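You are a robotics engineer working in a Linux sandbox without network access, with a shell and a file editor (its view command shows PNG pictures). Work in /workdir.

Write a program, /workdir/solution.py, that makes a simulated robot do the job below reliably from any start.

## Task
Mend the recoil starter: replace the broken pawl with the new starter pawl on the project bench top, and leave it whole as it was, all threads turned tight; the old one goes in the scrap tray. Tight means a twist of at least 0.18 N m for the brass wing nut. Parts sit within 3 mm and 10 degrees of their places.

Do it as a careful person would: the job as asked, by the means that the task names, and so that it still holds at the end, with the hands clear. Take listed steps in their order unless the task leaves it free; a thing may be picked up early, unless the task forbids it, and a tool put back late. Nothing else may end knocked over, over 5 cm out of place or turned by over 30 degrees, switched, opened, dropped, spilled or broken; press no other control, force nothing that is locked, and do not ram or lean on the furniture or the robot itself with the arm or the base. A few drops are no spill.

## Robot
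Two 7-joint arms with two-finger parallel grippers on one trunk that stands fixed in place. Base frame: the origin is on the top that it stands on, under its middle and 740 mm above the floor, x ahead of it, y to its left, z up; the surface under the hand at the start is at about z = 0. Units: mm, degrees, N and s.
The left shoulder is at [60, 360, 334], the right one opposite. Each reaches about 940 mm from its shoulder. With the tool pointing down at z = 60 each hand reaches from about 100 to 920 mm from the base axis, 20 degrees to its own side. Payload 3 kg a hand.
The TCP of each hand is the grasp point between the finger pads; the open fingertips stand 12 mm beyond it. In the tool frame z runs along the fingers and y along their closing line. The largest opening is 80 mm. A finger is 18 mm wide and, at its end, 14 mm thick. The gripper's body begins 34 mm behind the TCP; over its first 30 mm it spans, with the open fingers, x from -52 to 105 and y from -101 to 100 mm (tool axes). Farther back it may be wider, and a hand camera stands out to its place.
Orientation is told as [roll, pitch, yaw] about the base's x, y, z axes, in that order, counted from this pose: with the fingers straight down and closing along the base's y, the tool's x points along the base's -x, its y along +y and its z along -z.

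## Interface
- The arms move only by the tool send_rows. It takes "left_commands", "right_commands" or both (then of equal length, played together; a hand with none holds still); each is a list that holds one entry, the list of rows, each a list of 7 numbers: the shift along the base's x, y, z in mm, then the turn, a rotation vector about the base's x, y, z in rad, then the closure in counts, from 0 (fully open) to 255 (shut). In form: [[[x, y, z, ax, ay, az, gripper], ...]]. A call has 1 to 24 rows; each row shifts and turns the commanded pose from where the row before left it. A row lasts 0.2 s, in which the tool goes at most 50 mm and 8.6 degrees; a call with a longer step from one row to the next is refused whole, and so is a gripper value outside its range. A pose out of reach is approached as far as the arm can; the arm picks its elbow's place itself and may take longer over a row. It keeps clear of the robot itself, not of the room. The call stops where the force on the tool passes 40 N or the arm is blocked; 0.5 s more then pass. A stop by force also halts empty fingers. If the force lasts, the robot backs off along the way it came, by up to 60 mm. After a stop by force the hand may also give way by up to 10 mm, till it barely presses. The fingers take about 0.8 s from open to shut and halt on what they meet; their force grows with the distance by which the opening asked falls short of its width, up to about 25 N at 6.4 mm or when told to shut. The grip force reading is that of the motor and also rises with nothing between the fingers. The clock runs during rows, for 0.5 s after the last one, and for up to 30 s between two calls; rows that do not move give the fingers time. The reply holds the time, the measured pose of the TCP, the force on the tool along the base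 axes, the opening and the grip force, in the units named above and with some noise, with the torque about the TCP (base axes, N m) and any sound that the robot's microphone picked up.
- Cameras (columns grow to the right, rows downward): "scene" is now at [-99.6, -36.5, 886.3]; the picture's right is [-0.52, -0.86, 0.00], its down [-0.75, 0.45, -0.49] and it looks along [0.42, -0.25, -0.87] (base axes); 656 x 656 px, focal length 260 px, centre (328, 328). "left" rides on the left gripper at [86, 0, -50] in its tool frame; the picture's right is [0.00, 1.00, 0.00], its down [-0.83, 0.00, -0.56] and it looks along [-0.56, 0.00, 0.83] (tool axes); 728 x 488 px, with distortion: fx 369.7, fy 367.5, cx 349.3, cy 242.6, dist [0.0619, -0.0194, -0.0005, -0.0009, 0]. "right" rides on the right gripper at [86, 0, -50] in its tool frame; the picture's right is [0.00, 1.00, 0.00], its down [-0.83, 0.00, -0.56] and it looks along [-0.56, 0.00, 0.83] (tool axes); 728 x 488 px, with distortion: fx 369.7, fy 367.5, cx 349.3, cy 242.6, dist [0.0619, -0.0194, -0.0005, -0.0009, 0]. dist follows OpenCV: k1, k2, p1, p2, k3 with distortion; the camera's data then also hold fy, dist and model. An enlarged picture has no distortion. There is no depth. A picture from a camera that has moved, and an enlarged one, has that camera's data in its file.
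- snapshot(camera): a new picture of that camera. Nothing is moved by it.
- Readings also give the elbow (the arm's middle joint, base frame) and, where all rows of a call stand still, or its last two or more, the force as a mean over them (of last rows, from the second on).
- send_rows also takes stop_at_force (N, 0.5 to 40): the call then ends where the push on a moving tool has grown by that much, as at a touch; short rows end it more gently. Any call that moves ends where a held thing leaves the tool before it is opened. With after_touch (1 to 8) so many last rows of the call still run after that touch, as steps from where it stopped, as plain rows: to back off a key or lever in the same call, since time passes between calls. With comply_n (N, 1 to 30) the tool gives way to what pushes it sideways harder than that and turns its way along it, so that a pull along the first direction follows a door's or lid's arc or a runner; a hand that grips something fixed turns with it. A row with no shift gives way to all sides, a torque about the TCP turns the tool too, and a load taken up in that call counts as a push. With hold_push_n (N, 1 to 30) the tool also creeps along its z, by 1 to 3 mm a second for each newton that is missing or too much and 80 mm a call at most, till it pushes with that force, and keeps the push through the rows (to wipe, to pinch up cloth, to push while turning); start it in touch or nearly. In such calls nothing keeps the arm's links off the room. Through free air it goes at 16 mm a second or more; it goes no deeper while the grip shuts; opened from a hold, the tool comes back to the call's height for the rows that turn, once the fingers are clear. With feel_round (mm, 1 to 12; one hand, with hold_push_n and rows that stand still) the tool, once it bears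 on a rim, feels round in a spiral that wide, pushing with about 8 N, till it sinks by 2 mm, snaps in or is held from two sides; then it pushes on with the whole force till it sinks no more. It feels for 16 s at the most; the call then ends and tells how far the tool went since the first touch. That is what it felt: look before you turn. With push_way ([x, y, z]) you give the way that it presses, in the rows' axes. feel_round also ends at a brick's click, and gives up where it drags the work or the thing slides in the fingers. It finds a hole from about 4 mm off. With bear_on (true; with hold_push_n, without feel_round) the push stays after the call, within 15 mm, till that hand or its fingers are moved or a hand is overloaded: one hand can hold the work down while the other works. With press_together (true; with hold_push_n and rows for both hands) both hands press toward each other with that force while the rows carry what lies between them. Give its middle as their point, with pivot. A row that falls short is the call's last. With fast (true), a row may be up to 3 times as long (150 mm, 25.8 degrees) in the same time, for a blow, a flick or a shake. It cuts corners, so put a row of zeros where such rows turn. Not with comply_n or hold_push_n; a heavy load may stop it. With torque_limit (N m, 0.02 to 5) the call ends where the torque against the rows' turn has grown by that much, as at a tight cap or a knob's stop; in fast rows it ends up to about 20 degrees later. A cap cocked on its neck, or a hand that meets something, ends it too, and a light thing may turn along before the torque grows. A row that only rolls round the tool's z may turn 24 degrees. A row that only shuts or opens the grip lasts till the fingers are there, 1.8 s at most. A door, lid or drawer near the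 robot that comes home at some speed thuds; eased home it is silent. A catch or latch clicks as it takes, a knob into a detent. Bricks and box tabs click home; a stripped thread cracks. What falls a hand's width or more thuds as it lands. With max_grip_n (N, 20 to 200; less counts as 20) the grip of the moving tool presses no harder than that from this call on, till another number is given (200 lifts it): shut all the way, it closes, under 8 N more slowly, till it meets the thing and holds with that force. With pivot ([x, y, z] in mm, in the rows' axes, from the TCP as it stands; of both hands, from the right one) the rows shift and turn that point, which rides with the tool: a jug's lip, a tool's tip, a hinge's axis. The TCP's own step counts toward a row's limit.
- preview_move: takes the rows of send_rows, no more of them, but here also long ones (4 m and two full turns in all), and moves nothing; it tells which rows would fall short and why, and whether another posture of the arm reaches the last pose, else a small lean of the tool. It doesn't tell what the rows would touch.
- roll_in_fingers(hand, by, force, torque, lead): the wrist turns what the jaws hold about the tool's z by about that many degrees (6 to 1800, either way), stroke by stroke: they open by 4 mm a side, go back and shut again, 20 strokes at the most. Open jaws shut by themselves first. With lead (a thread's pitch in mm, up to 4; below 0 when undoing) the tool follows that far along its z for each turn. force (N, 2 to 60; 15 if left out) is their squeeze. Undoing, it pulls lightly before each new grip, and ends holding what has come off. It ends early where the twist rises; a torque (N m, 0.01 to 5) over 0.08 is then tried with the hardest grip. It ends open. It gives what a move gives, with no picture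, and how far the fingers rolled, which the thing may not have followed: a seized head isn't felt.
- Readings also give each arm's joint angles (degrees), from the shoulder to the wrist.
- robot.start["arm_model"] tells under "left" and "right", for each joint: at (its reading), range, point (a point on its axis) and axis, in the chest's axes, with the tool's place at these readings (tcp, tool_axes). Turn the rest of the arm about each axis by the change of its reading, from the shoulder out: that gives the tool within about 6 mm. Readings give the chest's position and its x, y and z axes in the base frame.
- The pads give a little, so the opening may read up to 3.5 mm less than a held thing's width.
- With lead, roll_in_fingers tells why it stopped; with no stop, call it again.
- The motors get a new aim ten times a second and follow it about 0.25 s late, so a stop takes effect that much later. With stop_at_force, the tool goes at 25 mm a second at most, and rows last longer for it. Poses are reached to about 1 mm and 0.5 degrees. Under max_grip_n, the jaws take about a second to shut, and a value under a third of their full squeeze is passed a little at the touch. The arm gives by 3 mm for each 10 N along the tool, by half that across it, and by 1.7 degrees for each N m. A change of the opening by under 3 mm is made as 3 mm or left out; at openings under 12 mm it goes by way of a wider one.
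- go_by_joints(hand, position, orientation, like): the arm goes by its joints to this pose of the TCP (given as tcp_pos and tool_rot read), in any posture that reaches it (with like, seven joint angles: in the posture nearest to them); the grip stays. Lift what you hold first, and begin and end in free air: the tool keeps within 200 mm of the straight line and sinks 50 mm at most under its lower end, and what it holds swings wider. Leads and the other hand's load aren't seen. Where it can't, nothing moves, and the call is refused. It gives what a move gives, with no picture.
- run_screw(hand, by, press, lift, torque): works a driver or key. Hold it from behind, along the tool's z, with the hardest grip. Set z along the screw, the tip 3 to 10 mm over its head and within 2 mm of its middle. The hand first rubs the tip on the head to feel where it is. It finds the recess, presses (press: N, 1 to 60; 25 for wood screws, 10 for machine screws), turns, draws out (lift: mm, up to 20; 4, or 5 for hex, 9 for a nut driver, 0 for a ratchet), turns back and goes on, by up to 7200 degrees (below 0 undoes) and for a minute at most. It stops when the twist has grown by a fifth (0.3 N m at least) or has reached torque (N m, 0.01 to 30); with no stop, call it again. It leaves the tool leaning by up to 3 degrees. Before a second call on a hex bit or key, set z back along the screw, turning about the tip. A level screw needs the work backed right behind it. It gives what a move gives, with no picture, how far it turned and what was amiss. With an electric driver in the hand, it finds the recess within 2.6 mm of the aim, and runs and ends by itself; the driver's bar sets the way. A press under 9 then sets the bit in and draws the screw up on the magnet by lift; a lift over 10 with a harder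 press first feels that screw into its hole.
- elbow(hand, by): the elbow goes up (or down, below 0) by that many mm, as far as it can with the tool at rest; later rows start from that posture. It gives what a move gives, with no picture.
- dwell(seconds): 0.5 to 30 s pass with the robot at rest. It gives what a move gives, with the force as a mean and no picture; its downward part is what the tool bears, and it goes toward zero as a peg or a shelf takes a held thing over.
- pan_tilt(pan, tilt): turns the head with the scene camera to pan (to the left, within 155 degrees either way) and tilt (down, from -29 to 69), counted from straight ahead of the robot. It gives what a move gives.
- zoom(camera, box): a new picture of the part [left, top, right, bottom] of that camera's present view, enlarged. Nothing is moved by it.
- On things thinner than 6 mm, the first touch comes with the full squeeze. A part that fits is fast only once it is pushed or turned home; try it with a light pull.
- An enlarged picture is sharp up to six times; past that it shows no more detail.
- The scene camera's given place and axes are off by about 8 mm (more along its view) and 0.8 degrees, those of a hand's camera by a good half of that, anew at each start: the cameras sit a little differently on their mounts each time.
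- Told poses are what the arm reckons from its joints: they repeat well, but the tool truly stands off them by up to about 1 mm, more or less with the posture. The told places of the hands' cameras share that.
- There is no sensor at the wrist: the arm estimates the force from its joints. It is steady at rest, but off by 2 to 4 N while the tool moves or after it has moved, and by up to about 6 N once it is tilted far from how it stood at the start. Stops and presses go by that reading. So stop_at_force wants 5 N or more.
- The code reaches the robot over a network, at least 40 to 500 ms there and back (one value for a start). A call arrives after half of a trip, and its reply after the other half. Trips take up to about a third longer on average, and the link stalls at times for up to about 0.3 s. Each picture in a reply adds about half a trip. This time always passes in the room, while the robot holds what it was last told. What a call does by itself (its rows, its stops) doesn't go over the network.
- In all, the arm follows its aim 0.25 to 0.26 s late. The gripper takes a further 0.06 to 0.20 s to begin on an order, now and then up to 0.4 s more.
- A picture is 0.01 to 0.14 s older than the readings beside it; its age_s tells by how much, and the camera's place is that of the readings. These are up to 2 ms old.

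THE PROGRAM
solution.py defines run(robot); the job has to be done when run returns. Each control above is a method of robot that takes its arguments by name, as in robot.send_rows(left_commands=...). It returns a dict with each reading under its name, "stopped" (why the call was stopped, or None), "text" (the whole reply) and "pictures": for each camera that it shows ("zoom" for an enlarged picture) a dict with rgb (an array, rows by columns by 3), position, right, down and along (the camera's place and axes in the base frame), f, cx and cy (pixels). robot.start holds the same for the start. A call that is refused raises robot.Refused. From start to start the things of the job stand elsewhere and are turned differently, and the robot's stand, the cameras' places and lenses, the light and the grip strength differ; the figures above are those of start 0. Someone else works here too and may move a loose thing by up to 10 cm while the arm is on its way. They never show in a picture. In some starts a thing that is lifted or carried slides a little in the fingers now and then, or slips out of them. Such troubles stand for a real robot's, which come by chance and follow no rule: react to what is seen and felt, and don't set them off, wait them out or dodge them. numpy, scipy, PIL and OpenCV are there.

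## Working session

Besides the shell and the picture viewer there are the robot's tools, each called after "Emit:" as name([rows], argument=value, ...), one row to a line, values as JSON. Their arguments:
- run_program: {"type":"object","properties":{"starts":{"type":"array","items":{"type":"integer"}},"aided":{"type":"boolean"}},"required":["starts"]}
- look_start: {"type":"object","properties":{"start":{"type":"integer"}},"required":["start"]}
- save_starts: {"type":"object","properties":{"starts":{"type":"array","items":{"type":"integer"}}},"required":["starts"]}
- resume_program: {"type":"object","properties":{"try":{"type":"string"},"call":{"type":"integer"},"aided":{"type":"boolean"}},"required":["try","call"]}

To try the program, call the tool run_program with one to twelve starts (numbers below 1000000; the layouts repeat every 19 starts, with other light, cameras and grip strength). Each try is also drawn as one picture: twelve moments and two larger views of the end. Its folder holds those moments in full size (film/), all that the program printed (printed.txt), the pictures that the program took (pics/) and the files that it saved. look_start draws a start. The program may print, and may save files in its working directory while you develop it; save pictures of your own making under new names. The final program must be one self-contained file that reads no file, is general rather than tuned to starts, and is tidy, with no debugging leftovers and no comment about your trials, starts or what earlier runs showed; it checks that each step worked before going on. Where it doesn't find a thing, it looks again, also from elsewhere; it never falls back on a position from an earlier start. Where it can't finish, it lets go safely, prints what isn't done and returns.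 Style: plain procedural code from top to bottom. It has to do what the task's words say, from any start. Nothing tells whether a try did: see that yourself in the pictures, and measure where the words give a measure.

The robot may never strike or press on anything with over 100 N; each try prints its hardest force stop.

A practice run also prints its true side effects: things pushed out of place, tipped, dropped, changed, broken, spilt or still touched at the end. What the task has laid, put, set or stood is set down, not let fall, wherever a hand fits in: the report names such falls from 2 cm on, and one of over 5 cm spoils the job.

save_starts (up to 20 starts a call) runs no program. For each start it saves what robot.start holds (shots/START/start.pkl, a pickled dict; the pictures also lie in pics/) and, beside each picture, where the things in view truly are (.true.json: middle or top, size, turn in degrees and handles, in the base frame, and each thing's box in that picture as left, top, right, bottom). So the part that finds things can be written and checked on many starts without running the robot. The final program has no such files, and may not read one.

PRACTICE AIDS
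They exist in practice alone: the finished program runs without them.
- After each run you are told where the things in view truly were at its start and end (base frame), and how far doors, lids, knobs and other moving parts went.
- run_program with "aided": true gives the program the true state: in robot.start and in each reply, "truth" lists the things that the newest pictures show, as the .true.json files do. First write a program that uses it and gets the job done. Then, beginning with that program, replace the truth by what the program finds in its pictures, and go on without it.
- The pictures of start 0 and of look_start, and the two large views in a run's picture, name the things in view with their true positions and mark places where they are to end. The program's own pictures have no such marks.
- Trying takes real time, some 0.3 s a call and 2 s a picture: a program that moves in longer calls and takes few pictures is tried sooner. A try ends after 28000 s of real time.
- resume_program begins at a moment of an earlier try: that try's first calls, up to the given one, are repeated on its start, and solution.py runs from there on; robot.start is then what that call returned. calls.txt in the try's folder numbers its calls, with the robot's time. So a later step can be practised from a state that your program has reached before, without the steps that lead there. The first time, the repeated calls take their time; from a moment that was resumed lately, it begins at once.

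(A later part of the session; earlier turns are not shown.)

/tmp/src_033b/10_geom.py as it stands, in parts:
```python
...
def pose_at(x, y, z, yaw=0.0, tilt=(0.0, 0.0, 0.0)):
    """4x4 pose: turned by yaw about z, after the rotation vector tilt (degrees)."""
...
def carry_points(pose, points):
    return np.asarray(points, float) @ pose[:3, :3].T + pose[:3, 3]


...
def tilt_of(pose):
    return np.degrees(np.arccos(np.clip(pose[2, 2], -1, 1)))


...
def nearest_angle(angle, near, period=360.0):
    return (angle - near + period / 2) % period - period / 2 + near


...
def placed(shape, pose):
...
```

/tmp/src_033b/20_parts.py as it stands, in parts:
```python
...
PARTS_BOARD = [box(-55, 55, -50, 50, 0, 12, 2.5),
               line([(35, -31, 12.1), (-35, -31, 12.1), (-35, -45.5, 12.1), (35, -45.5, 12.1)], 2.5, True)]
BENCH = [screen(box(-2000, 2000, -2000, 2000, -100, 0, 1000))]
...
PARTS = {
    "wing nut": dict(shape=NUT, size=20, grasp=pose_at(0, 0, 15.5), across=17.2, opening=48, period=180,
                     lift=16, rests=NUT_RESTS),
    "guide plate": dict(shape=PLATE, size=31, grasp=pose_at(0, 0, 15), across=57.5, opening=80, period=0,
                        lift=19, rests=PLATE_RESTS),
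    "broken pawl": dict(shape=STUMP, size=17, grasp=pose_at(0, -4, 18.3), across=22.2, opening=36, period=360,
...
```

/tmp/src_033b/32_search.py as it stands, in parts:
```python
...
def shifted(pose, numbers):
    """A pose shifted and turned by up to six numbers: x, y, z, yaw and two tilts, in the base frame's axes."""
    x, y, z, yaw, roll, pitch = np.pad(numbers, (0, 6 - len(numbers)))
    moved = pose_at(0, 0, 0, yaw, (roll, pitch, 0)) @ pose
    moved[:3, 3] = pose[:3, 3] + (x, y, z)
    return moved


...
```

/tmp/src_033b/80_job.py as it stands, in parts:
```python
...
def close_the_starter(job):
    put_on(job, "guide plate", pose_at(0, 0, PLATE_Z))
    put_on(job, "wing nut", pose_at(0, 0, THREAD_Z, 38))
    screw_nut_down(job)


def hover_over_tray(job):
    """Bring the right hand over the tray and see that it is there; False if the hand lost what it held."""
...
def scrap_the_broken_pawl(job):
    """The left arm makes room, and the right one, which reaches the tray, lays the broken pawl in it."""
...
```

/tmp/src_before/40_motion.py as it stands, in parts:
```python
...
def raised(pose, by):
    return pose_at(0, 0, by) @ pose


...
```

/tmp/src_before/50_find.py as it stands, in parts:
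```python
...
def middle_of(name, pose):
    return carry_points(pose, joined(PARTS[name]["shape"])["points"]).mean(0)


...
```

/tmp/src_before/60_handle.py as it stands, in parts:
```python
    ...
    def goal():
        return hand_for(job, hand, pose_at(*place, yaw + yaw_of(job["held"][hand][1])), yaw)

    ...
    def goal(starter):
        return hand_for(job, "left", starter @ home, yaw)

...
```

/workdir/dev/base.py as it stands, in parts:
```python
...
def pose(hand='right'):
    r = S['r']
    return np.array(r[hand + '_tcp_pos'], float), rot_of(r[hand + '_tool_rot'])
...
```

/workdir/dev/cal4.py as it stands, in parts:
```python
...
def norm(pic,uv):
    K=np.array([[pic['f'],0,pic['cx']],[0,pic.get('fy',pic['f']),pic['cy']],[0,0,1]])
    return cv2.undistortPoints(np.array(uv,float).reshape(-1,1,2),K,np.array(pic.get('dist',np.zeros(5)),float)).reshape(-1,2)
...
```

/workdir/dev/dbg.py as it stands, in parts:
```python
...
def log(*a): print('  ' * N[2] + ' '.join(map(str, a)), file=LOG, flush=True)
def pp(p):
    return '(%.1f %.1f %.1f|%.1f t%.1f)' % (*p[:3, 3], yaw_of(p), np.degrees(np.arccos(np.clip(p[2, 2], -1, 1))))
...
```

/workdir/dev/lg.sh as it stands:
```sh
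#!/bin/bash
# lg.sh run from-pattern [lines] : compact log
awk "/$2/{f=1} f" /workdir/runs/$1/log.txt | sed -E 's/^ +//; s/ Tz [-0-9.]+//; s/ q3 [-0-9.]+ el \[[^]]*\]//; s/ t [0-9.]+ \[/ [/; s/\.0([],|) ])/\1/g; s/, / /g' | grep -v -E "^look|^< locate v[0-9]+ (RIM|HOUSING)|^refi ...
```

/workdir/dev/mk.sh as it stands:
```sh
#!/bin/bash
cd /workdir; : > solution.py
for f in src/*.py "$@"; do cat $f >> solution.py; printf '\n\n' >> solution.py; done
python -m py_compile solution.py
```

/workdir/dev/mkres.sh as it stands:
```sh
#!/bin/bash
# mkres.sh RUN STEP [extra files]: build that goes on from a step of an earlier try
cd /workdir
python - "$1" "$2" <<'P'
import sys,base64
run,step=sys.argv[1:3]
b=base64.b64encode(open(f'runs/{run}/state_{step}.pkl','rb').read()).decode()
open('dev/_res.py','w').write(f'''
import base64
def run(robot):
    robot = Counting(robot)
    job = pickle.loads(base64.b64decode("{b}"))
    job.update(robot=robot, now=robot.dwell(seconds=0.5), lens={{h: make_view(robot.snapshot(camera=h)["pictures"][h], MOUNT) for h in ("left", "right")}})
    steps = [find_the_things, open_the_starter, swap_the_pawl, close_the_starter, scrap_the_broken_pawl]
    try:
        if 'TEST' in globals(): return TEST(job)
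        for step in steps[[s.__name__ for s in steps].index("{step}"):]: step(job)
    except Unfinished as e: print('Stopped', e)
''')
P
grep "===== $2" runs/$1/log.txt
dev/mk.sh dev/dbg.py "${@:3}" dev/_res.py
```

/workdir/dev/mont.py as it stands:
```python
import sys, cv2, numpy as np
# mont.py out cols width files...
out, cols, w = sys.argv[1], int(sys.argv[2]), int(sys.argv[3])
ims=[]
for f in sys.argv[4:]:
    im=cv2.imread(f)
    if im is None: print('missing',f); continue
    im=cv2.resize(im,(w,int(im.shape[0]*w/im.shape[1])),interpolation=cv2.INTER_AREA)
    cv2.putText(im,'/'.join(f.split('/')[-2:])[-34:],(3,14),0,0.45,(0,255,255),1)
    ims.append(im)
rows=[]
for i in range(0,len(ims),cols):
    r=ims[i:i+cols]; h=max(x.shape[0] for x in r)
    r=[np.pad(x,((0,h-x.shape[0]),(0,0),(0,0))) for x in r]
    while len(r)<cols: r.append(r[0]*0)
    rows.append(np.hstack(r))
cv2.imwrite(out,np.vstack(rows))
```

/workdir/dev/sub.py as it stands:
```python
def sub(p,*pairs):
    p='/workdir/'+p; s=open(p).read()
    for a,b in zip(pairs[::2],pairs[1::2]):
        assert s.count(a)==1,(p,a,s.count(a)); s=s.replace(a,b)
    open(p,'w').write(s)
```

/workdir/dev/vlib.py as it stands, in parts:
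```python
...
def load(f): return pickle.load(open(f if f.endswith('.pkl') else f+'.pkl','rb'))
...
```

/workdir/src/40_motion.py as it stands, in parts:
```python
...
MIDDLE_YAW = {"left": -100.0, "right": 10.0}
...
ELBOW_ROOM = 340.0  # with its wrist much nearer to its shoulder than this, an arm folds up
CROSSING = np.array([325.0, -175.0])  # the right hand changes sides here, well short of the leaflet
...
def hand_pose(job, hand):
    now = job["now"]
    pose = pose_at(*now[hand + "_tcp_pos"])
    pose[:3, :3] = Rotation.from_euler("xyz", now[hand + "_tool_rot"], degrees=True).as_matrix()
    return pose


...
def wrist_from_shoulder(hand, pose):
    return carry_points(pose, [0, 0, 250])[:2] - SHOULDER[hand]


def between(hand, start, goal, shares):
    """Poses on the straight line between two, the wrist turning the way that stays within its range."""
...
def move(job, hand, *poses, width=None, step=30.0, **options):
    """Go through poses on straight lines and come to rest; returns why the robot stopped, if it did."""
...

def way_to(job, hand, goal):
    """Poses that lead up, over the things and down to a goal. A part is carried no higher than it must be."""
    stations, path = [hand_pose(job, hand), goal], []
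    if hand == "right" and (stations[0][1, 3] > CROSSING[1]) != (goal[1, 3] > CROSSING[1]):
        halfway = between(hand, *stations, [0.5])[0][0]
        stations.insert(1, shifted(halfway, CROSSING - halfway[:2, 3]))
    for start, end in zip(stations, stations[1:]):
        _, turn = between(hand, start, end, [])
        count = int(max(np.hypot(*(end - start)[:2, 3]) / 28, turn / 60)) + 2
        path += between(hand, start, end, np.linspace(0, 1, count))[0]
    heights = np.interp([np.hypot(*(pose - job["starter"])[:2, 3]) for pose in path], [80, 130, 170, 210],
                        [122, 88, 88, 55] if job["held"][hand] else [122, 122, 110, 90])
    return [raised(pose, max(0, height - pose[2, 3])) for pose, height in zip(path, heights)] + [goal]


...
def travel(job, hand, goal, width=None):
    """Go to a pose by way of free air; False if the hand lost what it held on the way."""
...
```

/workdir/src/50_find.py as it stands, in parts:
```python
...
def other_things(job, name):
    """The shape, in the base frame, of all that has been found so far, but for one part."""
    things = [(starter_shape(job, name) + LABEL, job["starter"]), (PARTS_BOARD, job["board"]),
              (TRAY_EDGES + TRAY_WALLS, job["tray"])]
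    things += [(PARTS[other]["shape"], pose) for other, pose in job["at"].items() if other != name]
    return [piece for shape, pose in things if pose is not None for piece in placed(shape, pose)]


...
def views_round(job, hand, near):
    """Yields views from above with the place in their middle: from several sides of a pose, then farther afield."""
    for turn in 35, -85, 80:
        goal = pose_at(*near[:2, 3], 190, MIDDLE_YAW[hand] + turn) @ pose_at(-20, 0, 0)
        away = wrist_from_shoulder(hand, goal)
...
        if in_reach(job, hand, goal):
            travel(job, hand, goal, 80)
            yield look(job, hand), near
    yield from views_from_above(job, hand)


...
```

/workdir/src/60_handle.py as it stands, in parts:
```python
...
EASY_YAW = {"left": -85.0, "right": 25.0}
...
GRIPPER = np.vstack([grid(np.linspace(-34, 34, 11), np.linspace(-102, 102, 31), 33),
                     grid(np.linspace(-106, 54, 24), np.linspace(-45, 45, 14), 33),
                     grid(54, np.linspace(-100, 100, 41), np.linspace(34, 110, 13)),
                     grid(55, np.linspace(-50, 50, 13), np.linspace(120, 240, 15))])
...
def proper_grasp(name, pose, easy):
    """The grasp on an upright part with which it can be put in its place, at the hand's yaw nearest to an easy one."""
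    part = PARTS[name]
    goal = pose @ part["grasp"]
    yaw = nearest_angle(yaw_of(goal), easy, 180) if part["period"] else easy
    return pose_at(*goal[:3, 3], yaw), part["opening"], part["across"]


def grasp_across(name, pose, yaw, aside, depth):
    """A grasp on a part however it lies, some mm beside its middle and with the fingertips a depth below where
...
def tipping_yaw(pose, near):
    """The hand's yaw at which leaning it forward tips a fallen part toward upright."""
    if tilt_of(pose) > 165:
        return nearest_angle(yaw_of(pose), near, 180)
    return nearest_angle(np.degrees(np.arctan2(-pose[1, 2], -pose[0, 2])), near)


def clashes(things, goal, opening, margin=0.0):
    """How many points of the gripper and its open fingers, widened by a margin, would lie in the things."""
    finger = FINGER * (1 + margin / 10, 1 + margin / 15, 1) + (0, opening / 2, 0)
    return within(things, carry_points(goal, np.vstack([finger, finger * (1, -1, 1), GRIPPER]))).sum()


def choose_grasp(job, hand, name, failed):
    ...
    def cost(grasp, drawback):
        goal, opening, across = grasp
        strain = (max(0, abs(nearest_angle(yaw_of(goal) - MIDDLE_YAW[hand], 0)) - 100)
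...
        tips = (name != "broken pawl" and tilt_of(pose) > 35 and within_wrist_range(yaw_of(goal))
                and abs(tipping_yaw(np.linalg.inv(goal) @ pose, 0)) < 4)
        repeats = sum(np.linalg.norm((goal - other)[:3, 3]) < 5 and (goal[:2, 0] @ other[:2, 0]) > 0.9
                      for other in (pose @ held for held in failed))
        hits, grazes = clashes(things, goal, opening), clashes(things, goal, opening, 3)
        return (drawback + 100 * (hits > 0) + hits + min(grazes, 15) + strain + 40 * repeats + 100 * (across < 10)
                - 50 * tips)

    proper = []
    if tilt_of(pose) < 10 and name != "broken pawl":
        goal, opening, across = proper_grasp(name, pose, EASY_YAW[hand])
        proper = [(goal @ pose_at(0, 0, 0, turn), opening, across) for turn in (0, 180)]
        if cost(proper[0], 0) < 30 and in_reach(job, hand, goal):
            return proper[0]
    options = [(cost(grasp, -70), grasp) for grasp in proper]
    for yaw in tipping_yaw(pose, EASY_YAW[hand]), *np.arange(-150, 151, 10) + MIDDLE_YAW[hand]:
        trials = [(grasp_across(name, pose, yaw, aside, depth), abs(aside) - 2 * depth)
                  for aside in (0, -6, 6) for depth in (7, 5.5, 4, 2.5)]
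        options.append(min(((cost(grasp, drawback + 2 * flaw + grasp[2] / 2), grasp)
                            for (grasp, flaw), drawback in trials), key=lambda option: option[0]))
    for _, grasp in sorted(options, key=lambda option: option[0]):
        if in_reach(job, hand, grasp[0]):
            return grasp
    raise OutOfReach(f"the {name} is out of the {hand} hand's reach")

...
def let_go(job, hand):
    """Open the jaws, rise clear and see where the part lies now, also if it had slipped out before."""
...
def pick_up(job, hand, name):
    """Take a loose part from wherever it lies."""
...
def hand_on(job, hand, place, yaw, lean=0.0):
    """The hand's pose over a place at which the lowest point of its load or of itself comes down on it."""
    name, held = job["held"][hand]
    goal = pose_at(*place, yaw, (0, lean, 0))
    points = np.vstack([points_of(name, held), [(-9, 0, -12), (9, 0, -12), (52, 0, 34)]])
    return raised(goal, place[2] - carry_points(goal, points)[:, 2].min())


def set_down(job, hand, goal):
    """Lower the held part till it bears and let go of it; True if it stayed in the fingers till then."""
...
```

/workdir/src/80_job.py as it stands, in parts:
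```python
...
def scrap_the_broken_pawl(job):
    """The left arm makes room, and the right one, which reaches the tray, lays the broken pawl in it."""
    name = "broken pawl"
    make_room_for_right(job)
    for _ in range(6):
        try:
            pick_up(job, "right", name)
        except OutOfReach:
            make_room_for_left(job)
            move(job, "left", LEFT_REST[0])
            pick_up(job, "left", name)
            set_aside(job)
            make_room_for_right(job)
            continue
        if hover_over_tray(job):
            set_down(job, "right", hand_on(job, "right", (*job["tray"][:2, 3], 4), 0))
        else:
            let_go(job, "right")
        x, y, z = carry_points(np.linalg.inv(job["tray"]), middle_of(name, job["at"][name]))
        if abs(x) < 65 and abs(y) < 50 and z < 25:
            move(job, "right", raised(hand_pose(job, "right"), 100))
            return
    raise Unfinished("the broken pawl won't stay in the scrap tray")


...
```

View /workdir/runs/035_start39/film.png

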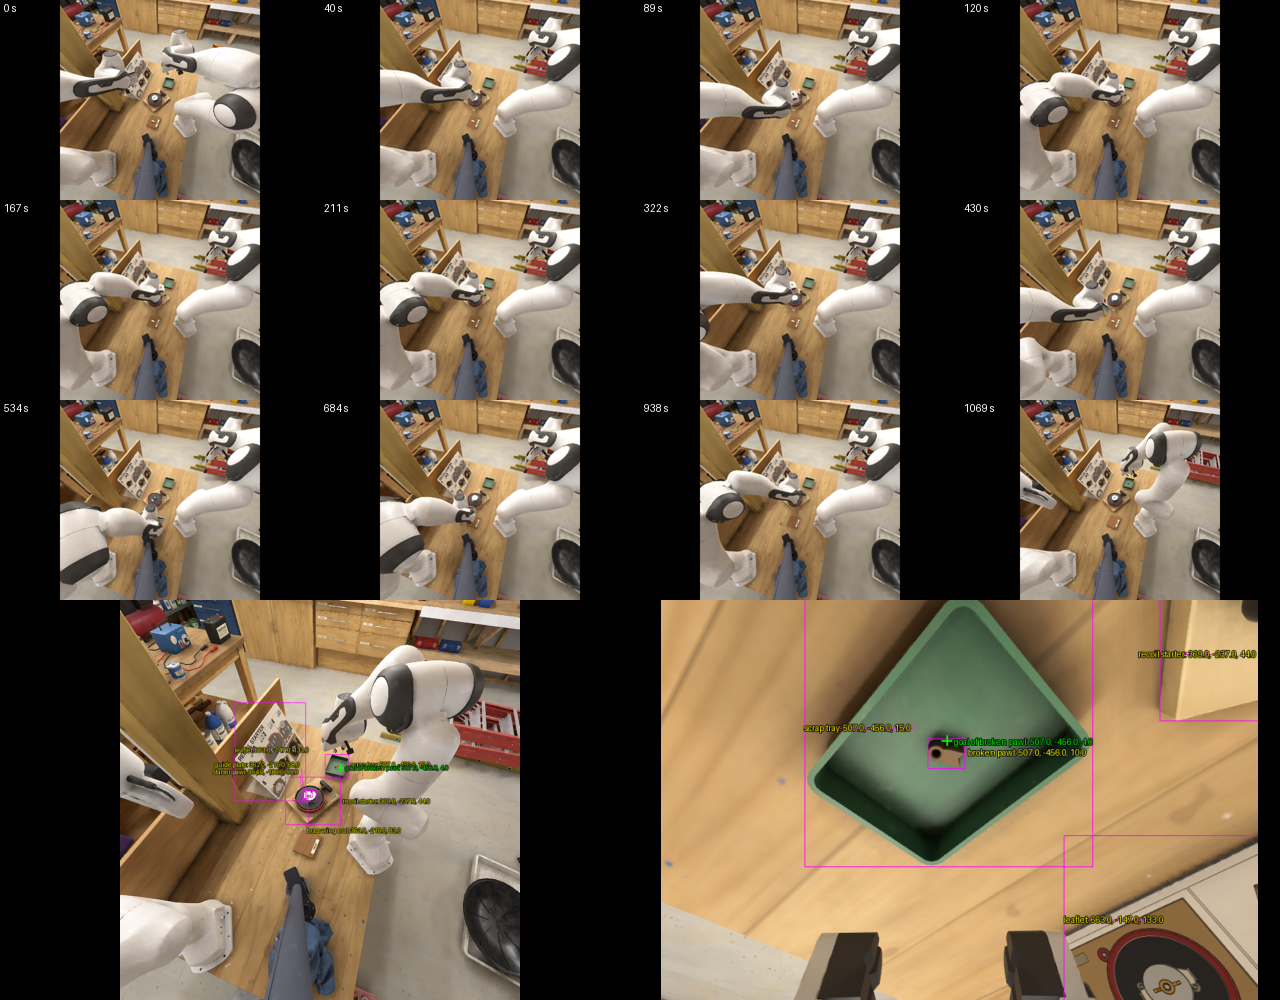

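```bash
cd /workdir && for s in 39 40 45 46 47 48 49; do echo "== $s"; grep -E "held thing left|< seek|< close_on  = False|held_properly  = False|> set_right|=====|< set_down  = False|lower_onto  = False" runs/035_start$s/log.txt | sed -E 's/^ +//; s/ F \[.*!! stopped in row/ row/; s/; the commanded.*//; s/ after call.*//' | cut -c1-150 | grep -v "find_the" | tail -n +2; done
```

```text
== 39
===== open_the_starter
send#106 l 18 t 243.1 [310.6, -128.3, 106.9] [-0.1, -0.1, -56.5] row 9 (left hand): the held thing left the tool
< seek  = None (287.0 -107.5 9.7|-138.1 t88.1)
< set_down  = False 
< seek  = None (284.3 -26.9 8.9|10.0 t90.0)
< seek  = None (270.1 -69.0 9.2|4.2 t90.1)
===== swap_the_pawl
===== close_the_starter
send#248 l 1 t 610.3 [269.1, -60.8, 13.3] [-0.1, 0.2, -85.6] row 1 (left hand): the held thing left the tool
< close_on  = False 
< seek  = None (272.7 -74.6 9.2|65.9 t90.8)
< held_properly  = False 
> set_right 
send#281 l 10 t 713.8 [279.9, 29.9, 77.0] [0.3, 48.6, -84.6] row 7 (left hand): the held thing left the tool
< seek  = None (239.5 76.0 1.3|69.9 t2.3)
< set_down  = False 
===== scrap_the_broken_pawl
== 40
===== open_the_starter
===== swap_the_pawl
===== close_the_starter
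< seek  = None (188.7 42.9 0.1|-69.1 t0.6)
===== scrap_the_broken_pawl
< seek  = None (204.2 -22.8 2.6|-94.3 t1.5)
send#393 r 1 t 713.0 [208.2, -22.8, 16.3] [0.1, 0.1, -10.2] row 1 (right hand): the held thing left the tool
== 45
===== open_the_starter
===== swap_the_pawl
===== close_the_starter
< seek  = None (335.8 -12.7 0.5|-44.0 t1.3)
===== scrap_the_broken_pawl
send#379 r 28 t 688.5 [230.6, -61.7, 56.3] [-0.2, 0.0, -57.7] row 5 (right hand): the held thing left the tool
< seek  = None (207.2 -16.3 5.3|7.3 t90.5)
< seek  = None (515.3 -456.4 9.4|165.9 t90.2)
== 46
===== open_the_starter
===== swap_the_pawl
===== close_the_starter
===== scrap_the_broken_pawl
< seek  = None (214.7 -8.7 -0.2|-84.6 t0.9)
== 47
===== open_the_starter
< seek  = None (280.2 -50.0 -0.1|-85.1 t0.6)
===== swap_the_pawl
===== close_the_starter
< seek  = None (193.1 38.0 -0.2|107.9 t0.2)
< seek  = None (304.3 -297.2 81.4|166.3 t1.6)
===== scrap_the_broken_pawl
== 48
===== open_the_starter
===== swap_the_pawl
===== close_the_starter
===== scrap_the_broken_pawl
< seek  = None (130.2 -30.5 1.1|-118.1 t1.6)
send#384 r 1 t 743.8 [128.7, -29.9, 13.9] [0.2, 0.1, 110.3] row 1 (right hand): the held thing left the tool
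< close_on  = False 
< seek  = None (117.7 -9.8 -0.6|139.5 t1.6)
== 49
===== open_the_starter
send#117 l 21 t 256.1 [405.1, -176.8, 96.5] [-0.1, 0.0, -85.2] row 21 (left hand): the held thing left the tool
< seek  = None (405.1 -176.4 62.4|-176.4 t0.2)
< set_down  = False 
===== swap_the_pawl
===== close_the_starter
===== scrap_the_broken_pawl
< seek  = None (506.1 -455.1 3.8|-88.5 t2.2)
```

```bash
cd /workdir && cat > dev/moves.py <<'P'
import re,glob,sys,numpy as np
for f in sorted(glob.glob('runs/*/log.txt')):
    if not any(f.startswith('runs/'+a) for a in sys.argv[1:]): continue
    L=open(f).read().split('\n'); stack=[]
    for i,l in enumerate(L):
        if '< see_part  = False' in l and '> seek' in L[i+1]:
            j=i
            while '> see_part' not in L[j]: j-=1
            ind=len(L[j])-len(L[j].lstrip())
            k=j
            while not (L[k].lstrip().startswith('>') and len(L[k])-len(L[k].lstrip())<ind): k-=1
            if 'pick_up' not in L[k]: continue
            m=re.search(r'locate v\d+ \w+ \((\S+) (\S+) ',L[i-1])
            e=next((x for x in L[i:] if '< seek' in x),None)
            if not m or not e: continue
            n=re.search(r'\((\S+) (\S+) (\S+)\|(\S+) (\S+)\)',e)
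            a=np.array([float(m[1]),float(m[2])]); b=np.array([float(n[1]),float(n[2])])
            print(f[5:-8],L[k].strip()[10:],a,'->',b,'d %.0f'%np.linalg.norm(a-b),n[5])
P
python dev/moves.py 01 02 03; dev/lg.sh 035_start48 "= scrap" 42 170 | grep -v -E "match_part|in_reach"
```

```text
027_start17 left broken pawl [ 342.8 -179. ] -> [ 343.  -179.1] d 0 t0.0
029_start2 left wing nut [ 381.4 -184. ] -> [ 382.5 -184.7] d 1 t0.0
029_start2 right broken pawl [205.2 -10.8] -> [261.9  20.5] d 65 t0.0
029_start3 left broken pawl [ 313.5 -261.8] -> [ 313.1 -262. ] d 0 t90.1
029_start3 left broken pawl [ 313.1 -262. ] -> [ 302.5 -262. ] d 11 t89.6
029_start3 left broken pawl [ 302.5 -262. ] -> [ 313.1 -261.9] d 11 t90.3
029_start3 left broken pawl [ 313.1 -261.9] -> [ 313.1 -261.8] d 0 t90.4
029_start3 left broken pawl [ 313.1 -261.8] -> [ 313.5 -261.6] d 0 t90.3
029_start3 left broken pawl [ 313.5 -261.6] -> [ 313.2 -261.4] d 0 t90.0
029_start3 left broken pawl [ 313.2 -261.4] -> [ 313. -262.] d 1 t90.3
029_start3 left broken pawl [ 313. -262.] -> [ 313.4 -262.1] d 0 t90.2
029_start3 left broken pawl [ 313.4 -262.1] -> [ 318.3 -388.2] d 126 t87.3
029_start7 left wing nut [ 365.4 -182.8] -> [ 366.  -182.8] d 1 t0.0
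029_start8 left guide plate [279.9  25.7] -> [306.  -18.8] d 52 t0.0
029_start9 left wing nut [ 299.7 -275.7] -> [ 303.  -276.7] d 3 t0.0
033_start12 left guide plate [211.2 -28. ] -> [121.6   9. ] d 97 t1.9
033_start16 left guide plate [279.3   1.7] -> [331.2 -20.6] d 56 t179.8
033_start3 left new pawl [ 146.4 -118.5] -> [125.4 -86.3] d 38 t1.6
033_start6 left wing nut [281.5 -66.7] -> [280.7 -66.6] d 1 t1.4
033_start6 right broken pawl [215. -32.] -> [216.1 -31.4] d 1 t2.3
034_start0 left broken pawl [ 264.3 -158.6] -> [ 342.4 -163.8] d 78 t93.2
035_start39 left wing nut [ 287.  -107.5] -> [284.3 -26.9] d 81 t90.0
035_start40 left guide plate [280.5  29.1] -> [188.7  42.9] d 93 t0.6
035_start40 right broken pawl [204.7 -22.4] -> [204.2 -22.8] d 1 t1.5
035_start45 left guide plate [259.6   9.1] -> [335.8 -12.7] d 79 t1.3
035_start46 right broken pawl [214.5  -9. ] -> [214.7  -8.7] d 0 t0.9
035_start47 left guide plate [190.2 -30.4] -> [193.1  38. ] d 68 t0.2
035_start48 right broken pawl [185.4   9.2] -> [130.2 -30.5] d 68 t1.6
===== scrap_the_broken_pawl after call 355
send#356 l 24 [250.5 -1.2 301] [0 -0.1 -59.7] F [-2.5 -1.5 -2] w 48 
send#357 l 10 [229.6 179.9 499.2] [-0.1 0.2 -45.1] F [-2.7 -0.6 -0.7] w 48 
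> go_by_joints right [430 -620 350] [0 0 0] [-35 -15 0 135 0 60]
< go_by_joints  = True 
> pick_up right broken pawl
< choose_grasp right broken pawl [] = [(181.7 8.8 14.1|-70 t0) 33.88 22.88] 
send#361 r 37 [180.5 9 54.7] [0.1 0.3 -70.1] F [0.1 1.1 0.6] w 33.9 
< locate v67 STUMP (185.4 9.2 0.4|-86.4 t0.4) 12 30 = [0.04 (182.8 -3.2 0.4|-116.3 t0.4)] 
< see_part  = False 
> seek right broken pawl
send#364 r 20 [171.4 -5.6 189.6] [0.2 -0.1 45.1] F [0 1.2 -0.4] w 79.7 
send#368 r 21 [179.9 28.3 189.5] [0 -0.1 -74.9] F [-0.3 -1.1 0.6] w 79.7 
< match_both ['v69' 'v71'] broken pawl = [0.88 (130.2 -30.5 1.1|-118.1 t1.6)]
< seek  = None (130.2 -30.5 1.1|-118.1 t1.6)
< choose_grasp right broken pawl [] = [(127.7 -28.9 14.7|110 t0) 31.68 20.68] 
send#375 r 28 [127.3 -28.3 55.2] [-0.2 -0.2 109.8] F [-0.3 1.4 1.1] w 32 
< locate v72 STUMP (130.2 -30.5 1.1|-118.1 t1.6) 12 30 = [0.88 (131.1 -31.7 1|-117.6 t1.6)] 
< see_part  = True (131.1 -31.7 1|-117.6 t1.6)
< choose_grasp right broken pawl [] = [(128.5 -30.1 14.6|110 t0) 31.76 20.76] 
> close_on right broken pawl (131.1 -31.7 1|-117.6 t1.6) [(128.5 -30.1 14.6|110 t0) 31.76 20.76]
send#381 r 3 [128.7 -30.7 38.1] [0.2 0.1 109.8] F [-0.3 -0.2 3] w 32 
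send#382 r 7 [128.5 -29.8 38.4] [0.2 0.1 110.3] F [0.6 1.4 2.4] w 32 
send#383 r 19 [128.8 -30 13.9] [0.2 0.1 110.2] F [-0.5 0.3 2.9] w 32 
< lower right 14.61 = -0.71 
send#384 r 1 [128.7 -29.9 13.9] [0.2 0.1 110.3] F [-0.6 0.4 2.9] w 18.9 !! stopped in row 1 (right hand): the held thing left the tool; the commanded pose is now the meas
send#385 r 1 [128.7 -29.9 13.9] [0.2 0.1 110.3] F [-0.5 0.4 2.9] w 0 
send#386 r 1 [128.7 -29.9 13.8] [0.2 0.1 110.3] F [-0.3 0.5 3] w 32 
send#387 r 2 [129.1 -29.6 44.4] [0.2 0.1 110.3] F [1.1 0.6 0.4] w 32 
< close_on  = False 
```

```bash
cd /workdir && for s in 38 39 40 41 42 43 44 45 46 47 48 49; do echo "== $s: $(awk '/= scrap/{f=1} f' runs/035_start$s/log.txt | grep -E "in_reach.*False|> close_on" | sed -E 's/^ +//; s/right broken pawl//' | tr '\n' ' ' | cut -c1-330)"; done; cat > dev/q13.py <<'P'
exec(open('dev/vlib.py').read())
name='broken pawl'; pose=pose_at(185,9,0,-86.4)
for yaw in range(-90,91,10):
  r=[]
  for aside in -6,0,6:
    g,f=grasp_across(name,pose,yaw+3.6,aside,7); r.append('%.1f z%.1f flaw %.1f cost %.1f'%(g[2],g[0][2,3],f,abs(aside)+2*f+g[2]/2))
  print(yaw,' | '.join(r))
P
python dev/q13.py
```

```text
== 38: > close_on  (188.8 9.8 -0.5|-87.8 t0.6) [(185.8 9.6 13.2|0.0 t0.0) 22.40 11.40] 
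== 39: > close_on  (204.5 3.1 -0.2|-86.5 t0.4) [(200.8 2.8 13.6|-70.0 t0.0) 33.86 22.86] 
== 40: < in_reach right (199.5 -3.1 190.0|-75.0 t0.0) = False  > close_on  (204.2 -22.8 2.6|-94.3 t1.5) [(207.4 -23.1 16.2|-10.0 t0.0) 22.43 11.43] 
== 41: > close_on  (283.2 10.6 -0.1|-84.0 t0.4) [(279.9 10.4 13.6|80.0 t0.0) 34.81 23.81] 
== 42: > close_on  (284.0 49.7 1.3|-91.4 t0.5) [(281.0 49.9 15.0|0.0 t0.0) 22.19 11.19] 
== 43: > close_on  (287.0 20.4 -0.3|-86.9 t0.1) [(283.2 20.0 13.5|110.0 t0.0) 33.83 22.83] 
== 44: > close_on  (213.7 -29.1 -0.5|-90.1 t0.2) [(210.6 -29.1 13.2|0.0 t0.0) 22.02 11.02] 
== 45: > close_on  (183.9 0.3 -0.2|-86.7 t0.3) [(180.1 -0.1 13.5|-70.0 t0.0) 33.86 22.86] > close_on  (206.3 -16.1 5.2|6.9 t90.5) [(204.9 -10.0 13.5|-20.0 t0.0) 23.12 12.12] 
== 46: > close_on  (214.7 -8.7 -0.2|-84.6 t0.9) [(217.8 -8.5 13.5|0.0 t0.0) 22.46 11.46] 
== 47: > close_on  (285.3 18.3 -0.3|-87.9 t0.6) [(282.3 18.1 13.5|0.0 t0.0) 22.40 11.40] 
== 48: < in_reach right (127.6 -29.1 14.7|-30.0 t0.0) = False  < in_reach right (132.9 -32.1 14.7|-40.0 t0.0) = False  < in_reach right (128.4 -30.3 14.6|-30.0 t0.0) = False  < in_reach right (123.0 -27.8 14.6|-20.0 t0.0) = False  < in_reach right (128.5 -30.1 14.6|-70.0 t0.0) = False  > close_on  (131.1 -31.7 1.0|-117.6 t1.6) [(128.5 
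== 49: > close_on  (206.0 -31.2 0.6|-93.4 t0.4) [(209.0 -31.3 14.3|0.0 t0.0) 22.20 11.20] 
-90 22.0 z13.8 flaw 5.7 cost 28.5 | 23.0 z13.8 flaw 3.2 cost 17.8 | 23.0 z13.8 flaw 5.1 cost 27.8
-80 22.7 z13.8 flaw 2.3 cost 21.9 | 22.7 z13.8 flaw 2.4 cost 16.1 | 21.8 z13.8 flaw 8.8 cost 34.4
-70 22.8 z13.8 flaw 0.9 cost 19.1 | 22.8 z13.8 flaw 0.9 cost 13.1 | 22.7 z13.8 flaw 18.2 cost 53.7
-60 22.4 z13.8 flaw 12.9 cost 43.0 | 22.4 z13.8 flaw 3.5 cost 18.3 | 22.2 z13.8 flaw 18.5 cost 54.1
-50 21.3 z13.8 flaw 20.3 cost 57.2 | 21.5 z13.8 flaw 6.5 cost 23.7 | 20.6 z13.8 flaw 19.0 cost 54.4
-40 18.4 z13.8 flaw 16.3 cost 47.8 | 20.2 z13.8 flaw 9.0 cost 28.2 | 18.9 z13.8 flaw 19.1 cost 53.6
-30 16.2 z13.8 flaw 15.0 cost 44.0 | 18.3 z13.8 flaw 13.8 cost 36.7 | 16.6 z13.8 flaw 17.0 cost 48.3
-20 14.1 z13.8 flaw 11.7 cost 36.5 | 16.1 z13.8 flaw 17.5 cost 43.1 | 13.7 z13.8 flaw 8.6 cost 29.9
-10 12.3 z13.8 flaw 8.9 cost 29.9 | 13.4 z13.8 flaw 14.7 cost 36.1 | 11.9 z13.8 flaw 4.7 cost 21.3
0 11.0 z13.8 flaw 0.2 cost 11.8 | 11.0 z13.8 flaw 1.8 cost 9.1 | 10.6 z13.8 flaw 0.6 cost 12.4
10 12.3 z13.8 flaw 8.9 cost 29.9 | 13.4 z13.8 flaw 14.6 cost 35.8 | 12.1 z13.8 flaw 5.6 cost 23.4
20 14.2 z13.8 flaw 11.9 cost 36.8 | 16.3 z13.8 flaw 18.6 cost 45.4 | 14.0 z13.8 flaw 9.7 cost 32.5
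30 16.3 z13.8 flaw 15.2 cost 44.6 | 18.8 z13.8 flaw 16.4 cost 42.1 | 16.8 z13.8 flaw 16.4 cost 47.2
40 18.5 z13.8 flaw 17.3 cost 49.9 | 20.8 z13.8 flaw 10.0 cost 30.5 | 19.3 z13.8 flaw 20.1 cost 55.9
50 21.4 z13.8 flaw 20.7 cost 58.2 | 22.3 z13.8 flaw 7.1 cost 25.4 | 21.6 z13.8 flaw 22.3 cost 61.4
60 23.3 z13.8 flaw 16.4 cost 50.4 | 23.3 z13.8 flaw 4.0 cost 19.7 | 22.9 z13.8 flaw 16.2 cost 49.8
70 23.8 z13.8 flaw 1.2 cost 20.3 | 23.8 z13.8 flaw 1.2 cost 14.3 | 23.7 z13.8 flaw 19.0 cost 55.9
80 23.7 z13.8 flaw 2.1 cost 22.0 | 23.7 z13.8 flaw 2.1 cost 16.0 | 22.4 z13.8 flaw 10.4 cost 38.1
90 23.0 z13.8 flaw 5.1 cost 27.8 | 23.0 z13.8 flaw 7.2 cost 25.8 | 22.0 z13.8 flaw 5.7 cost 28.5
```

```bash
cd /workdir && grep -m6 "look v" runs/035_start47/log.txt; python dev/mont.py /tmp/m.png 3 520 runs/035_start47/v001.png runs/035_start47/v003.png runs/035_start47/v005.png runs/035_start47/v007.png runs/035_start43/v005.png runs/035_start49/v005.png
```

```text
    look v1 right (420.4 -400.0 219.3|-20.2 t0.1)
  look v2 right (498.4 -457.1 170.3|0.2 t0.3)
  look v3 right (478.1 -477.6 130.4|70.0 t0.5)
  look v4 right (508.8 -435.8 130.5|-69.8 t0.3)
    look v5 left (319.5 -130.9 250.4|-70.2 t0.3)
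  look v6 left (302.5 -292.7 189.4|-59.7 t0.3)
```

View /tmp/m.png

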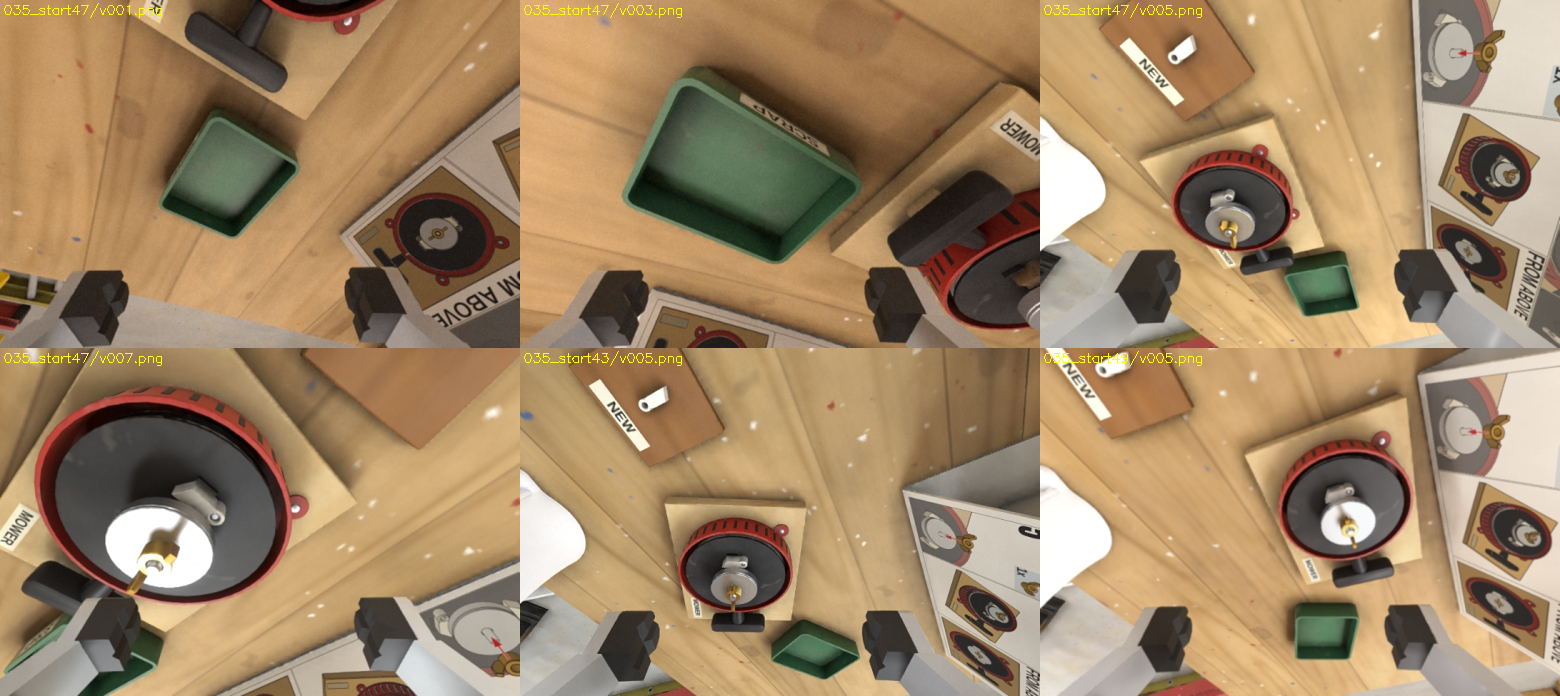

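```bash
cd /workdir && python - <<'P'
exec(open('dev/sub.py').read())
sub('src/40_motion.py',
'''def way_to(job, hand, goal):
    """Poses that lead up, over the things and down to a goal. A part is carried no higher than it must be."""
    stations, path = [hand_pose(job, hand), goal], []
    if hand == "right" and (stations[0][1, 3] > CROSSING[1]) != (goal[1, 3] > CROSSING[1]):
        halfway = between(hand, *stations, [0.5])[0][0]
        stations.insert(1, shifted(halfway, CROSSING - halfway[:2, 3]))
    for start, end in zip(stations, stations[1:]):
        _, turn = between(hand, start, end, [])
        count = int(max(np.hypot(*(end - start)[:2, 3]) / 28, turn / 60)) + 2
        path += between(hand, start, end, np.linspace(0, 1, count))[0]
''','''def overreach(points):
    """How far points stand out beyond the near part of the bench, toward the post and the leaflet."""
    x, y = np.atleast_2d(points)[:, :2].T
    return max(0, (x - 395 - 0.9 * np.maximum(0, -20 - y)).max())


def with_room_to_turn(pose):
    return shifted(pose, [-overreach(pose[:2, 3] + (115, 0))])


def way_to(job, hand, goal):
    """Poses that lead up, over the things and down to a goal. A part is carried no higher than it must be."""
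    path = [hand_pose(job, hand)]
    stations = [with_room_to_turn(path[0]), with_room_to_turn(goal), goal]
    if hand == "right" and (path[0][1, 3] > CROSSING[1]) != (goal[1, 3] > CROSSING[1]):
        halfway = between(hand, path[0], goal, [0.5])[0][0]
        stations.insert(1, shifted(halfway, CROSSING - halfway[:2, 3]))
    for station in stations:
        _, turn = between(hand, path[-1], station, [])
        count = int(max(np.hypot(*(station - path[-1])[:2, 3]) / 28, turn / 60) + 0.99)
        path += between(hand, path[-1], station, np.linspace(0, 1, count + 1)[1:])[0]
''')
sub('src/50_find.py',
'''        goal = shifted(goal, away * max(0, ELBOW_ROOM / np.hypot(*away) - 1))
''','''        goal = with_room_to_turn(shifted(goal, away * max(0, ELBOW_ROOM / np.hypot(*away) - 1)))
''')
sub('src/60_handle.py',
'''    """The hand's yaw at which leaning it forward tips a fallen part toward upright."""
    if tilt_of(pose) > 165:
''','''    """The hand's yaw at which leaning it forward tips a fallen part toward upright; else one in line with the part."""
    if not 15 < tilt_of(pose) < 165:
''',
'''                  + max(0, ELBOW_ROOM + 30 - np.hypot(*wrist_from_shoulder(hand, goal))) / 2)
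''','''                  + max(0, ELBOW_ROOM + 30 - np.hypot(*wrist_from_shoulder(hand, goal))) / 2
                  + 5 * overreach(carry_points(goal, GRIPPER)))
''',
'''    for yaw in tipping_yaw(pose, EASY_YAW[hand]), *np.arange(-150, 151, 10) + MIDDLE_YAW[hand]:
''','''    for yaw in nearest_angle(tipping_yaw(pose, 0), MIDDLE_YAW[hand], 10) + np.arange(-150, 151, 10):
''')
sub('src/80_job.py',
'''        if hover_over_tray(job):
            set_down(job, "right", hand_on(job, "right", (*job["tray"][:2, 3], 4), 0))
        else:
            let_go(job, "right")
        x, y, z = carry_points(np.linalg.inv(job["tray"]), middle_of(name, job["at"][name]))
        if abs(x) < 65 and abs(y) < 50 and z < 25:
            move(job, "right", raised(hand_pose(job, "right"), 100))
            return
''','''        if not hover_over_tray(job):
            let_go(job, "right")
        elif set_down(job, "right", hand_on(job, "right", (*job["tray"][:2, 3], 4), 0)):
            x, y, z = carry_points(np.linalg.inv(job["tray"]), middle_of(name, job["at"][name]))
            if abs(x) < 65 and abs(y) < 50 and z < 25:
                move(job, "right", raised(hand_pose(job, "right"), 100))
                return
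''')
P
awk 'length>120' src/*.py; sed -n '/^def way_to/,/^def in_reach/p' src/40_motion.py
```

```text
def way_to(job, hand, goal):
    """Poses that lead up, over the things and down to a goal. A part is carried no higher than it must be."""
    path = [hand_pose(job, hand)]
    stations = [with_room_to_turn(path[0]), with_room_to_turn(goal), goal]
    if hand == "right" and (path[0][1, 3] > CROSSING[1]) != (goal[1, 3] > CROSSING[1]):
        halfway = between(hand, path[0], goal, [0.5])[0][0]
        stations.insert(1, shifted(halfway, CROSSING - halfway[:2, 3]))
    for station in stations:
        _, turn = between(hand, path[-1], station, [])
        count = int(max(np.hypot(*(station - path[-1])[:2, 3]) / 28, turn / 60) + 0.99)
        path += between(hand, path[-1], station, np.linspace(0, 1, count + 1)[1:])[0]
    heights = np.interp([np.hypot(*(pose - job["starter"])[:2, 3]) for pose in path], [80, 130, 170, 210],
                        [122, 88, 88, 55] if job["held"][hand] else [122, 122, 110, 90])
    return [raised(pose, max(0, height - pose[2, 3])) for pose, height in zip(path, heights)] + [goal]


def in_reach(job, hand, goal):
```

```bash
cd /workdir && cat > dev/t_far.py <<'P'
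def TEST(job):
    for name, place, yaw in ("guide plate", (345, -20, 0), -15), ("wing nut", (325, 45, 0), -20), ("broken pawl", (350, -95, 0), -30):
        old = job["at"][name]
        pick_up(job, "left", name)
        set_down(job, "left", hand_on(job, "left", place, yaw))
        new = job["at"][name]
        if name == "wing nut":
            pick_up(job, "left", name)
        log("PLACED", name, pp(new))
        if name == "wing nut":
            set_down(job, "left", hand_on(job, "left", place, yaw))
        d = (old - job["at"][name])[:2, 3]
        job["at"][name] = shifted(job["at"][name], d * min(1, 90 / np.linalg.norm(d)))
    travel(job, "left", pose_at(250, -100, 150, -85))
    close_the_starter(job)
    scrap_the_broken_pawl(job)
P
dev/mkres.sh 035_start47 close_the_starter dev/t_far.py
```

```text
===== close_the_starter after call 174
```

Emit:
resume_program(try="035_start47", call=174, aided=true)

```text
start 47: the program ran to its end; ended at 1068 s after 347 calls; force stops 0; side effects: none; picture: runs/036_start47/film.png
truly, at the start (base frame, mm): recoil starter middle [319.0, -314.0, 44.0], turned -52.0 degrees; starter pawl middle [286.0, -273.0, 55.0], turned 128.0 degrees; guide plate middle [305.0, -297.0, 68.0], turned -52.0 degrees; starter pawl middle [214.0, -134.0, 18.0], turned -38.0 degrees; brass wing nut middle [305.0, -297.0, 83.0], turned -52.0 degrees; broken pawl middle [321.0, -324.0, 55.0], turned -52.0 degrees; scrap tray inside top [501.0, -452.0, 4.0], turned -54.0 degrees; leaflet middle [602.0, -121.0, 133.0], turned -52.0 degrees; scrap tray middle [501.0, -452.0, 15.0], turned -54.0 degrees; parts board middle [210.0, -138.0, 6.0], turned -38.0 degrees
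truly, at the end (base frame, mm): recoil starter middle [318.0, -315.0, 44.0], turned -52.0 degrees; starter pawl middle [285.0, -273.0, 55.0], turned 128.0 degrees; guide plate middle [304.0, -297.0, 68.0], turned -92.0 degrees; brass wing nut middle [304.0, -297.0, 83.0], turned 127.0 degrees; broken pawl middle [503.0, -452.0, 10.0], turned -21.0 degrees; scrap tray inside top [501.0, -452.0, 4.0], turned -54.0 degrees; scrap tray middle [501.0, -452.0, 15.0], turned -54.0 degrees; leaflet middle [602.0, -121.0, 133.0], turned -52.0 degrees
The wing nut is tight, at about 0.65 N m.
```

```bash
cd /workdir && grep -E "PLACED|> close_on|< seek|!!|TRUTH leaf|> set_elbow|False" runs/036_start47/log.txt | grep -v "as much as was asked" | sed -E 's/^ +//' | cut -c1-200 | head -50; python - <<'P'
import re,numpy as np
for l in open('/workdir/runs/036_start47/log.txt'):
    m=re.search(r'send#(\d+) (\w) \d+ t [\d.]+ (\[.*?\]) (\[.*?\]) F (\[.*?\])',l)
    if m and np.hypot(*eval(m[5])[:2])>6: print(m[1],m[2],m[3],m[4],m[5])
P
```

```text
TRUTH leaflet [602.0, -121.0, 133.0] -52.0 0
< see_part  = False 
> set_elbow left
< seek  = None (193.2 38.0 -0.4|107.0 t0.1)
> close_on left guide plate (193.4 38.1 -0.3|107.0 t0.1) [(193.3 38.1 14.7|-85.0 t0.0) 80 57.50]
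PLACED guide plate (347.7 -19.0 -1.1|176.4 t0.2)
> close_on left wing nut (280.2 -49.9 0.1|-85.4 t0.6) [(283.2 -56.2 13.8|-35.4 t0.0) 35.03 24.03]
< close_on  = False 
< seek  = None (278.0 -53.2 0.4|-51.7 t1.8)
> close_on left wing nut (278.4 -53.1 0.4|-50.8 t1.8) [(278.1 -53.5 15.9|-50.8 t0.0) 48 17.20]
> close_on left wing nut (325.1 46.1 0.5|-21.3 t1.6) [(325.0 45.9 14.1|-1.3 t0.0) 28.48 17.48]
PLACED wing nut (325.6 46.2 0.5|-20.3 t1.6)
> close_on left broken pawl (284.3 18.5 -0.1|-89.1 t0.6) [(281.2 18.6 13.6|-109.1 t0.0) 34.80 23.80]
PLACED broken pawl (352.3 -92.8 -0.1|-9.1 t0.7)
< see_part  = False 
> set_elbow left
< seek  = None (346.5 -18.7 0.4|62.8 t1.4)
> close_on left guide plate (346.6 -18.8 0.1|65.5 t1.4) [(340.7 -19.4 13.1|5.5 t0.0) 68.77 57.77]
< see_part  = False 
< seek  = None (324.2 45.4 0.4|-39.2 t0.9)
> close_on left wing nut (324.5 45.8 0.6|-39.1 t0.9) [(324.6 45.7 14.2|-9.1 t0.0) 28.27 17.27]
> set_elbow left
< wind_till_tight  = False 
< wind_till_tight  = False 
< see_part  = False 
< seek  = None (352.4 -91.2 1.5|-7.8 t1.7)
> close_on right broken pawl (351.5 -92.3 1.3|-7.6 t1.7) [(351.0 -96.0 14.9|12.4 t0.0) 33.87 22.87]
```

```bash
cd /workdir && grep -n -B12 -m1 "> close_on left wing nut" runs/036_start47/log.txt | sed -E 's/ +/ /g' | cut -c1-170
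```

```text
69-< set_down = True 
70-PLACED guide plate (347.7 -19.0 -1.1|176.4 t0.2)
71-> pick_up left wing nut
72- < in_reach left (283.2 -56.3 13.7|-35.1 t0.0) = True 
73- < choose_grasp left wing nut [] = [(283.2 -56.3 13.7|-35.1 t0.0) 35.03 24.03] 
74- send#34 l 12 t 456.0 [282.9, -57.2, 53.9] [-0.1, -0.1, -34.8] F [0.1, 1.3, 1.7] Tz -0.19 w 34.8 q3 -0.9 el [146.9, 193.2, 600.9] 
75- > see_part left wing nut
76- look v8 left (282.9 -57.2 53.9|-34.8 t0.1)
77- < locate v8 NUT (280.2 -50.0 -0.1|-85.1 t0.6) 12 30 = [0.85 (280.2 -49.9 0.1|-85.4 t0.6)] 
78- < see_part = True (280.2 -49.9 0.1|-85.4 t0.6)
79- < in_reach left (283.2 -56.2 13.8|-35.4 t0.0) = True 
80- < choose_grasp left wing nut [] = [(283.2 -56.2 13.8|-35.4 t0.0) 35.03 24.03] 
81: > close_on left wing nut (280.2 -49.9 0.1|-85.4 t0.6) [(283.2 -56.2 13.8|-35.4 t0.0) 35.03 24.03]
```

```bash
cd /workdir && cat > dev/q13.py <<'P'
exec(open('dev/vlib.py').read())
job=load('runs/035_start47/state_close_the_starter')
d=load('runs/036_start47/v008'); job.update(d['job'])
print(pp(job['board']), {k:pp(v) for k,v in job['at'].items()})
name='wing nut'; pose=job['at'][name]
g=proper_grasp(name,pose,-85)
for nm,th in [('all',other_things(job,name)),('bench',BENCH),('board',placed(PARTS_BOARD,job['board']))]+[(k,placed(PARTS[k]['shape'],v)) for k,v in job['at'].items()]:
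    print(nm,clashes(th,g[0],g[1]),clashes(th,g[0],g[1],3))
print(overreach(carry_points(g[0],GRIPPER)))
P
python dev/q13.py
```

```text
(209.69 -138.44 0.00 | -37.8 tilt 0.0) {'wing nut': '(280.17 -49.97 -0.05 | -85.1 tilt 0.6)', 'broken pawl': '(284.42 18.72 -0.20 | -87.8 tilt 0.6)', 'guide plate': '(257.89 -25.51 -1.14 | 176.4 tilt 0.2)'}
all 40 40
bench 0 0
board 0 0
wing nut 0 0
broken pawl 0 0
guide plate 40 40
0
```

```bash
cd /workdir && sed -i 's/salt=1/salt=2/' dev/chaos.py && dev/mk.sh dev/dbg.py dev/chaos.py
```

```text
(no output)
```

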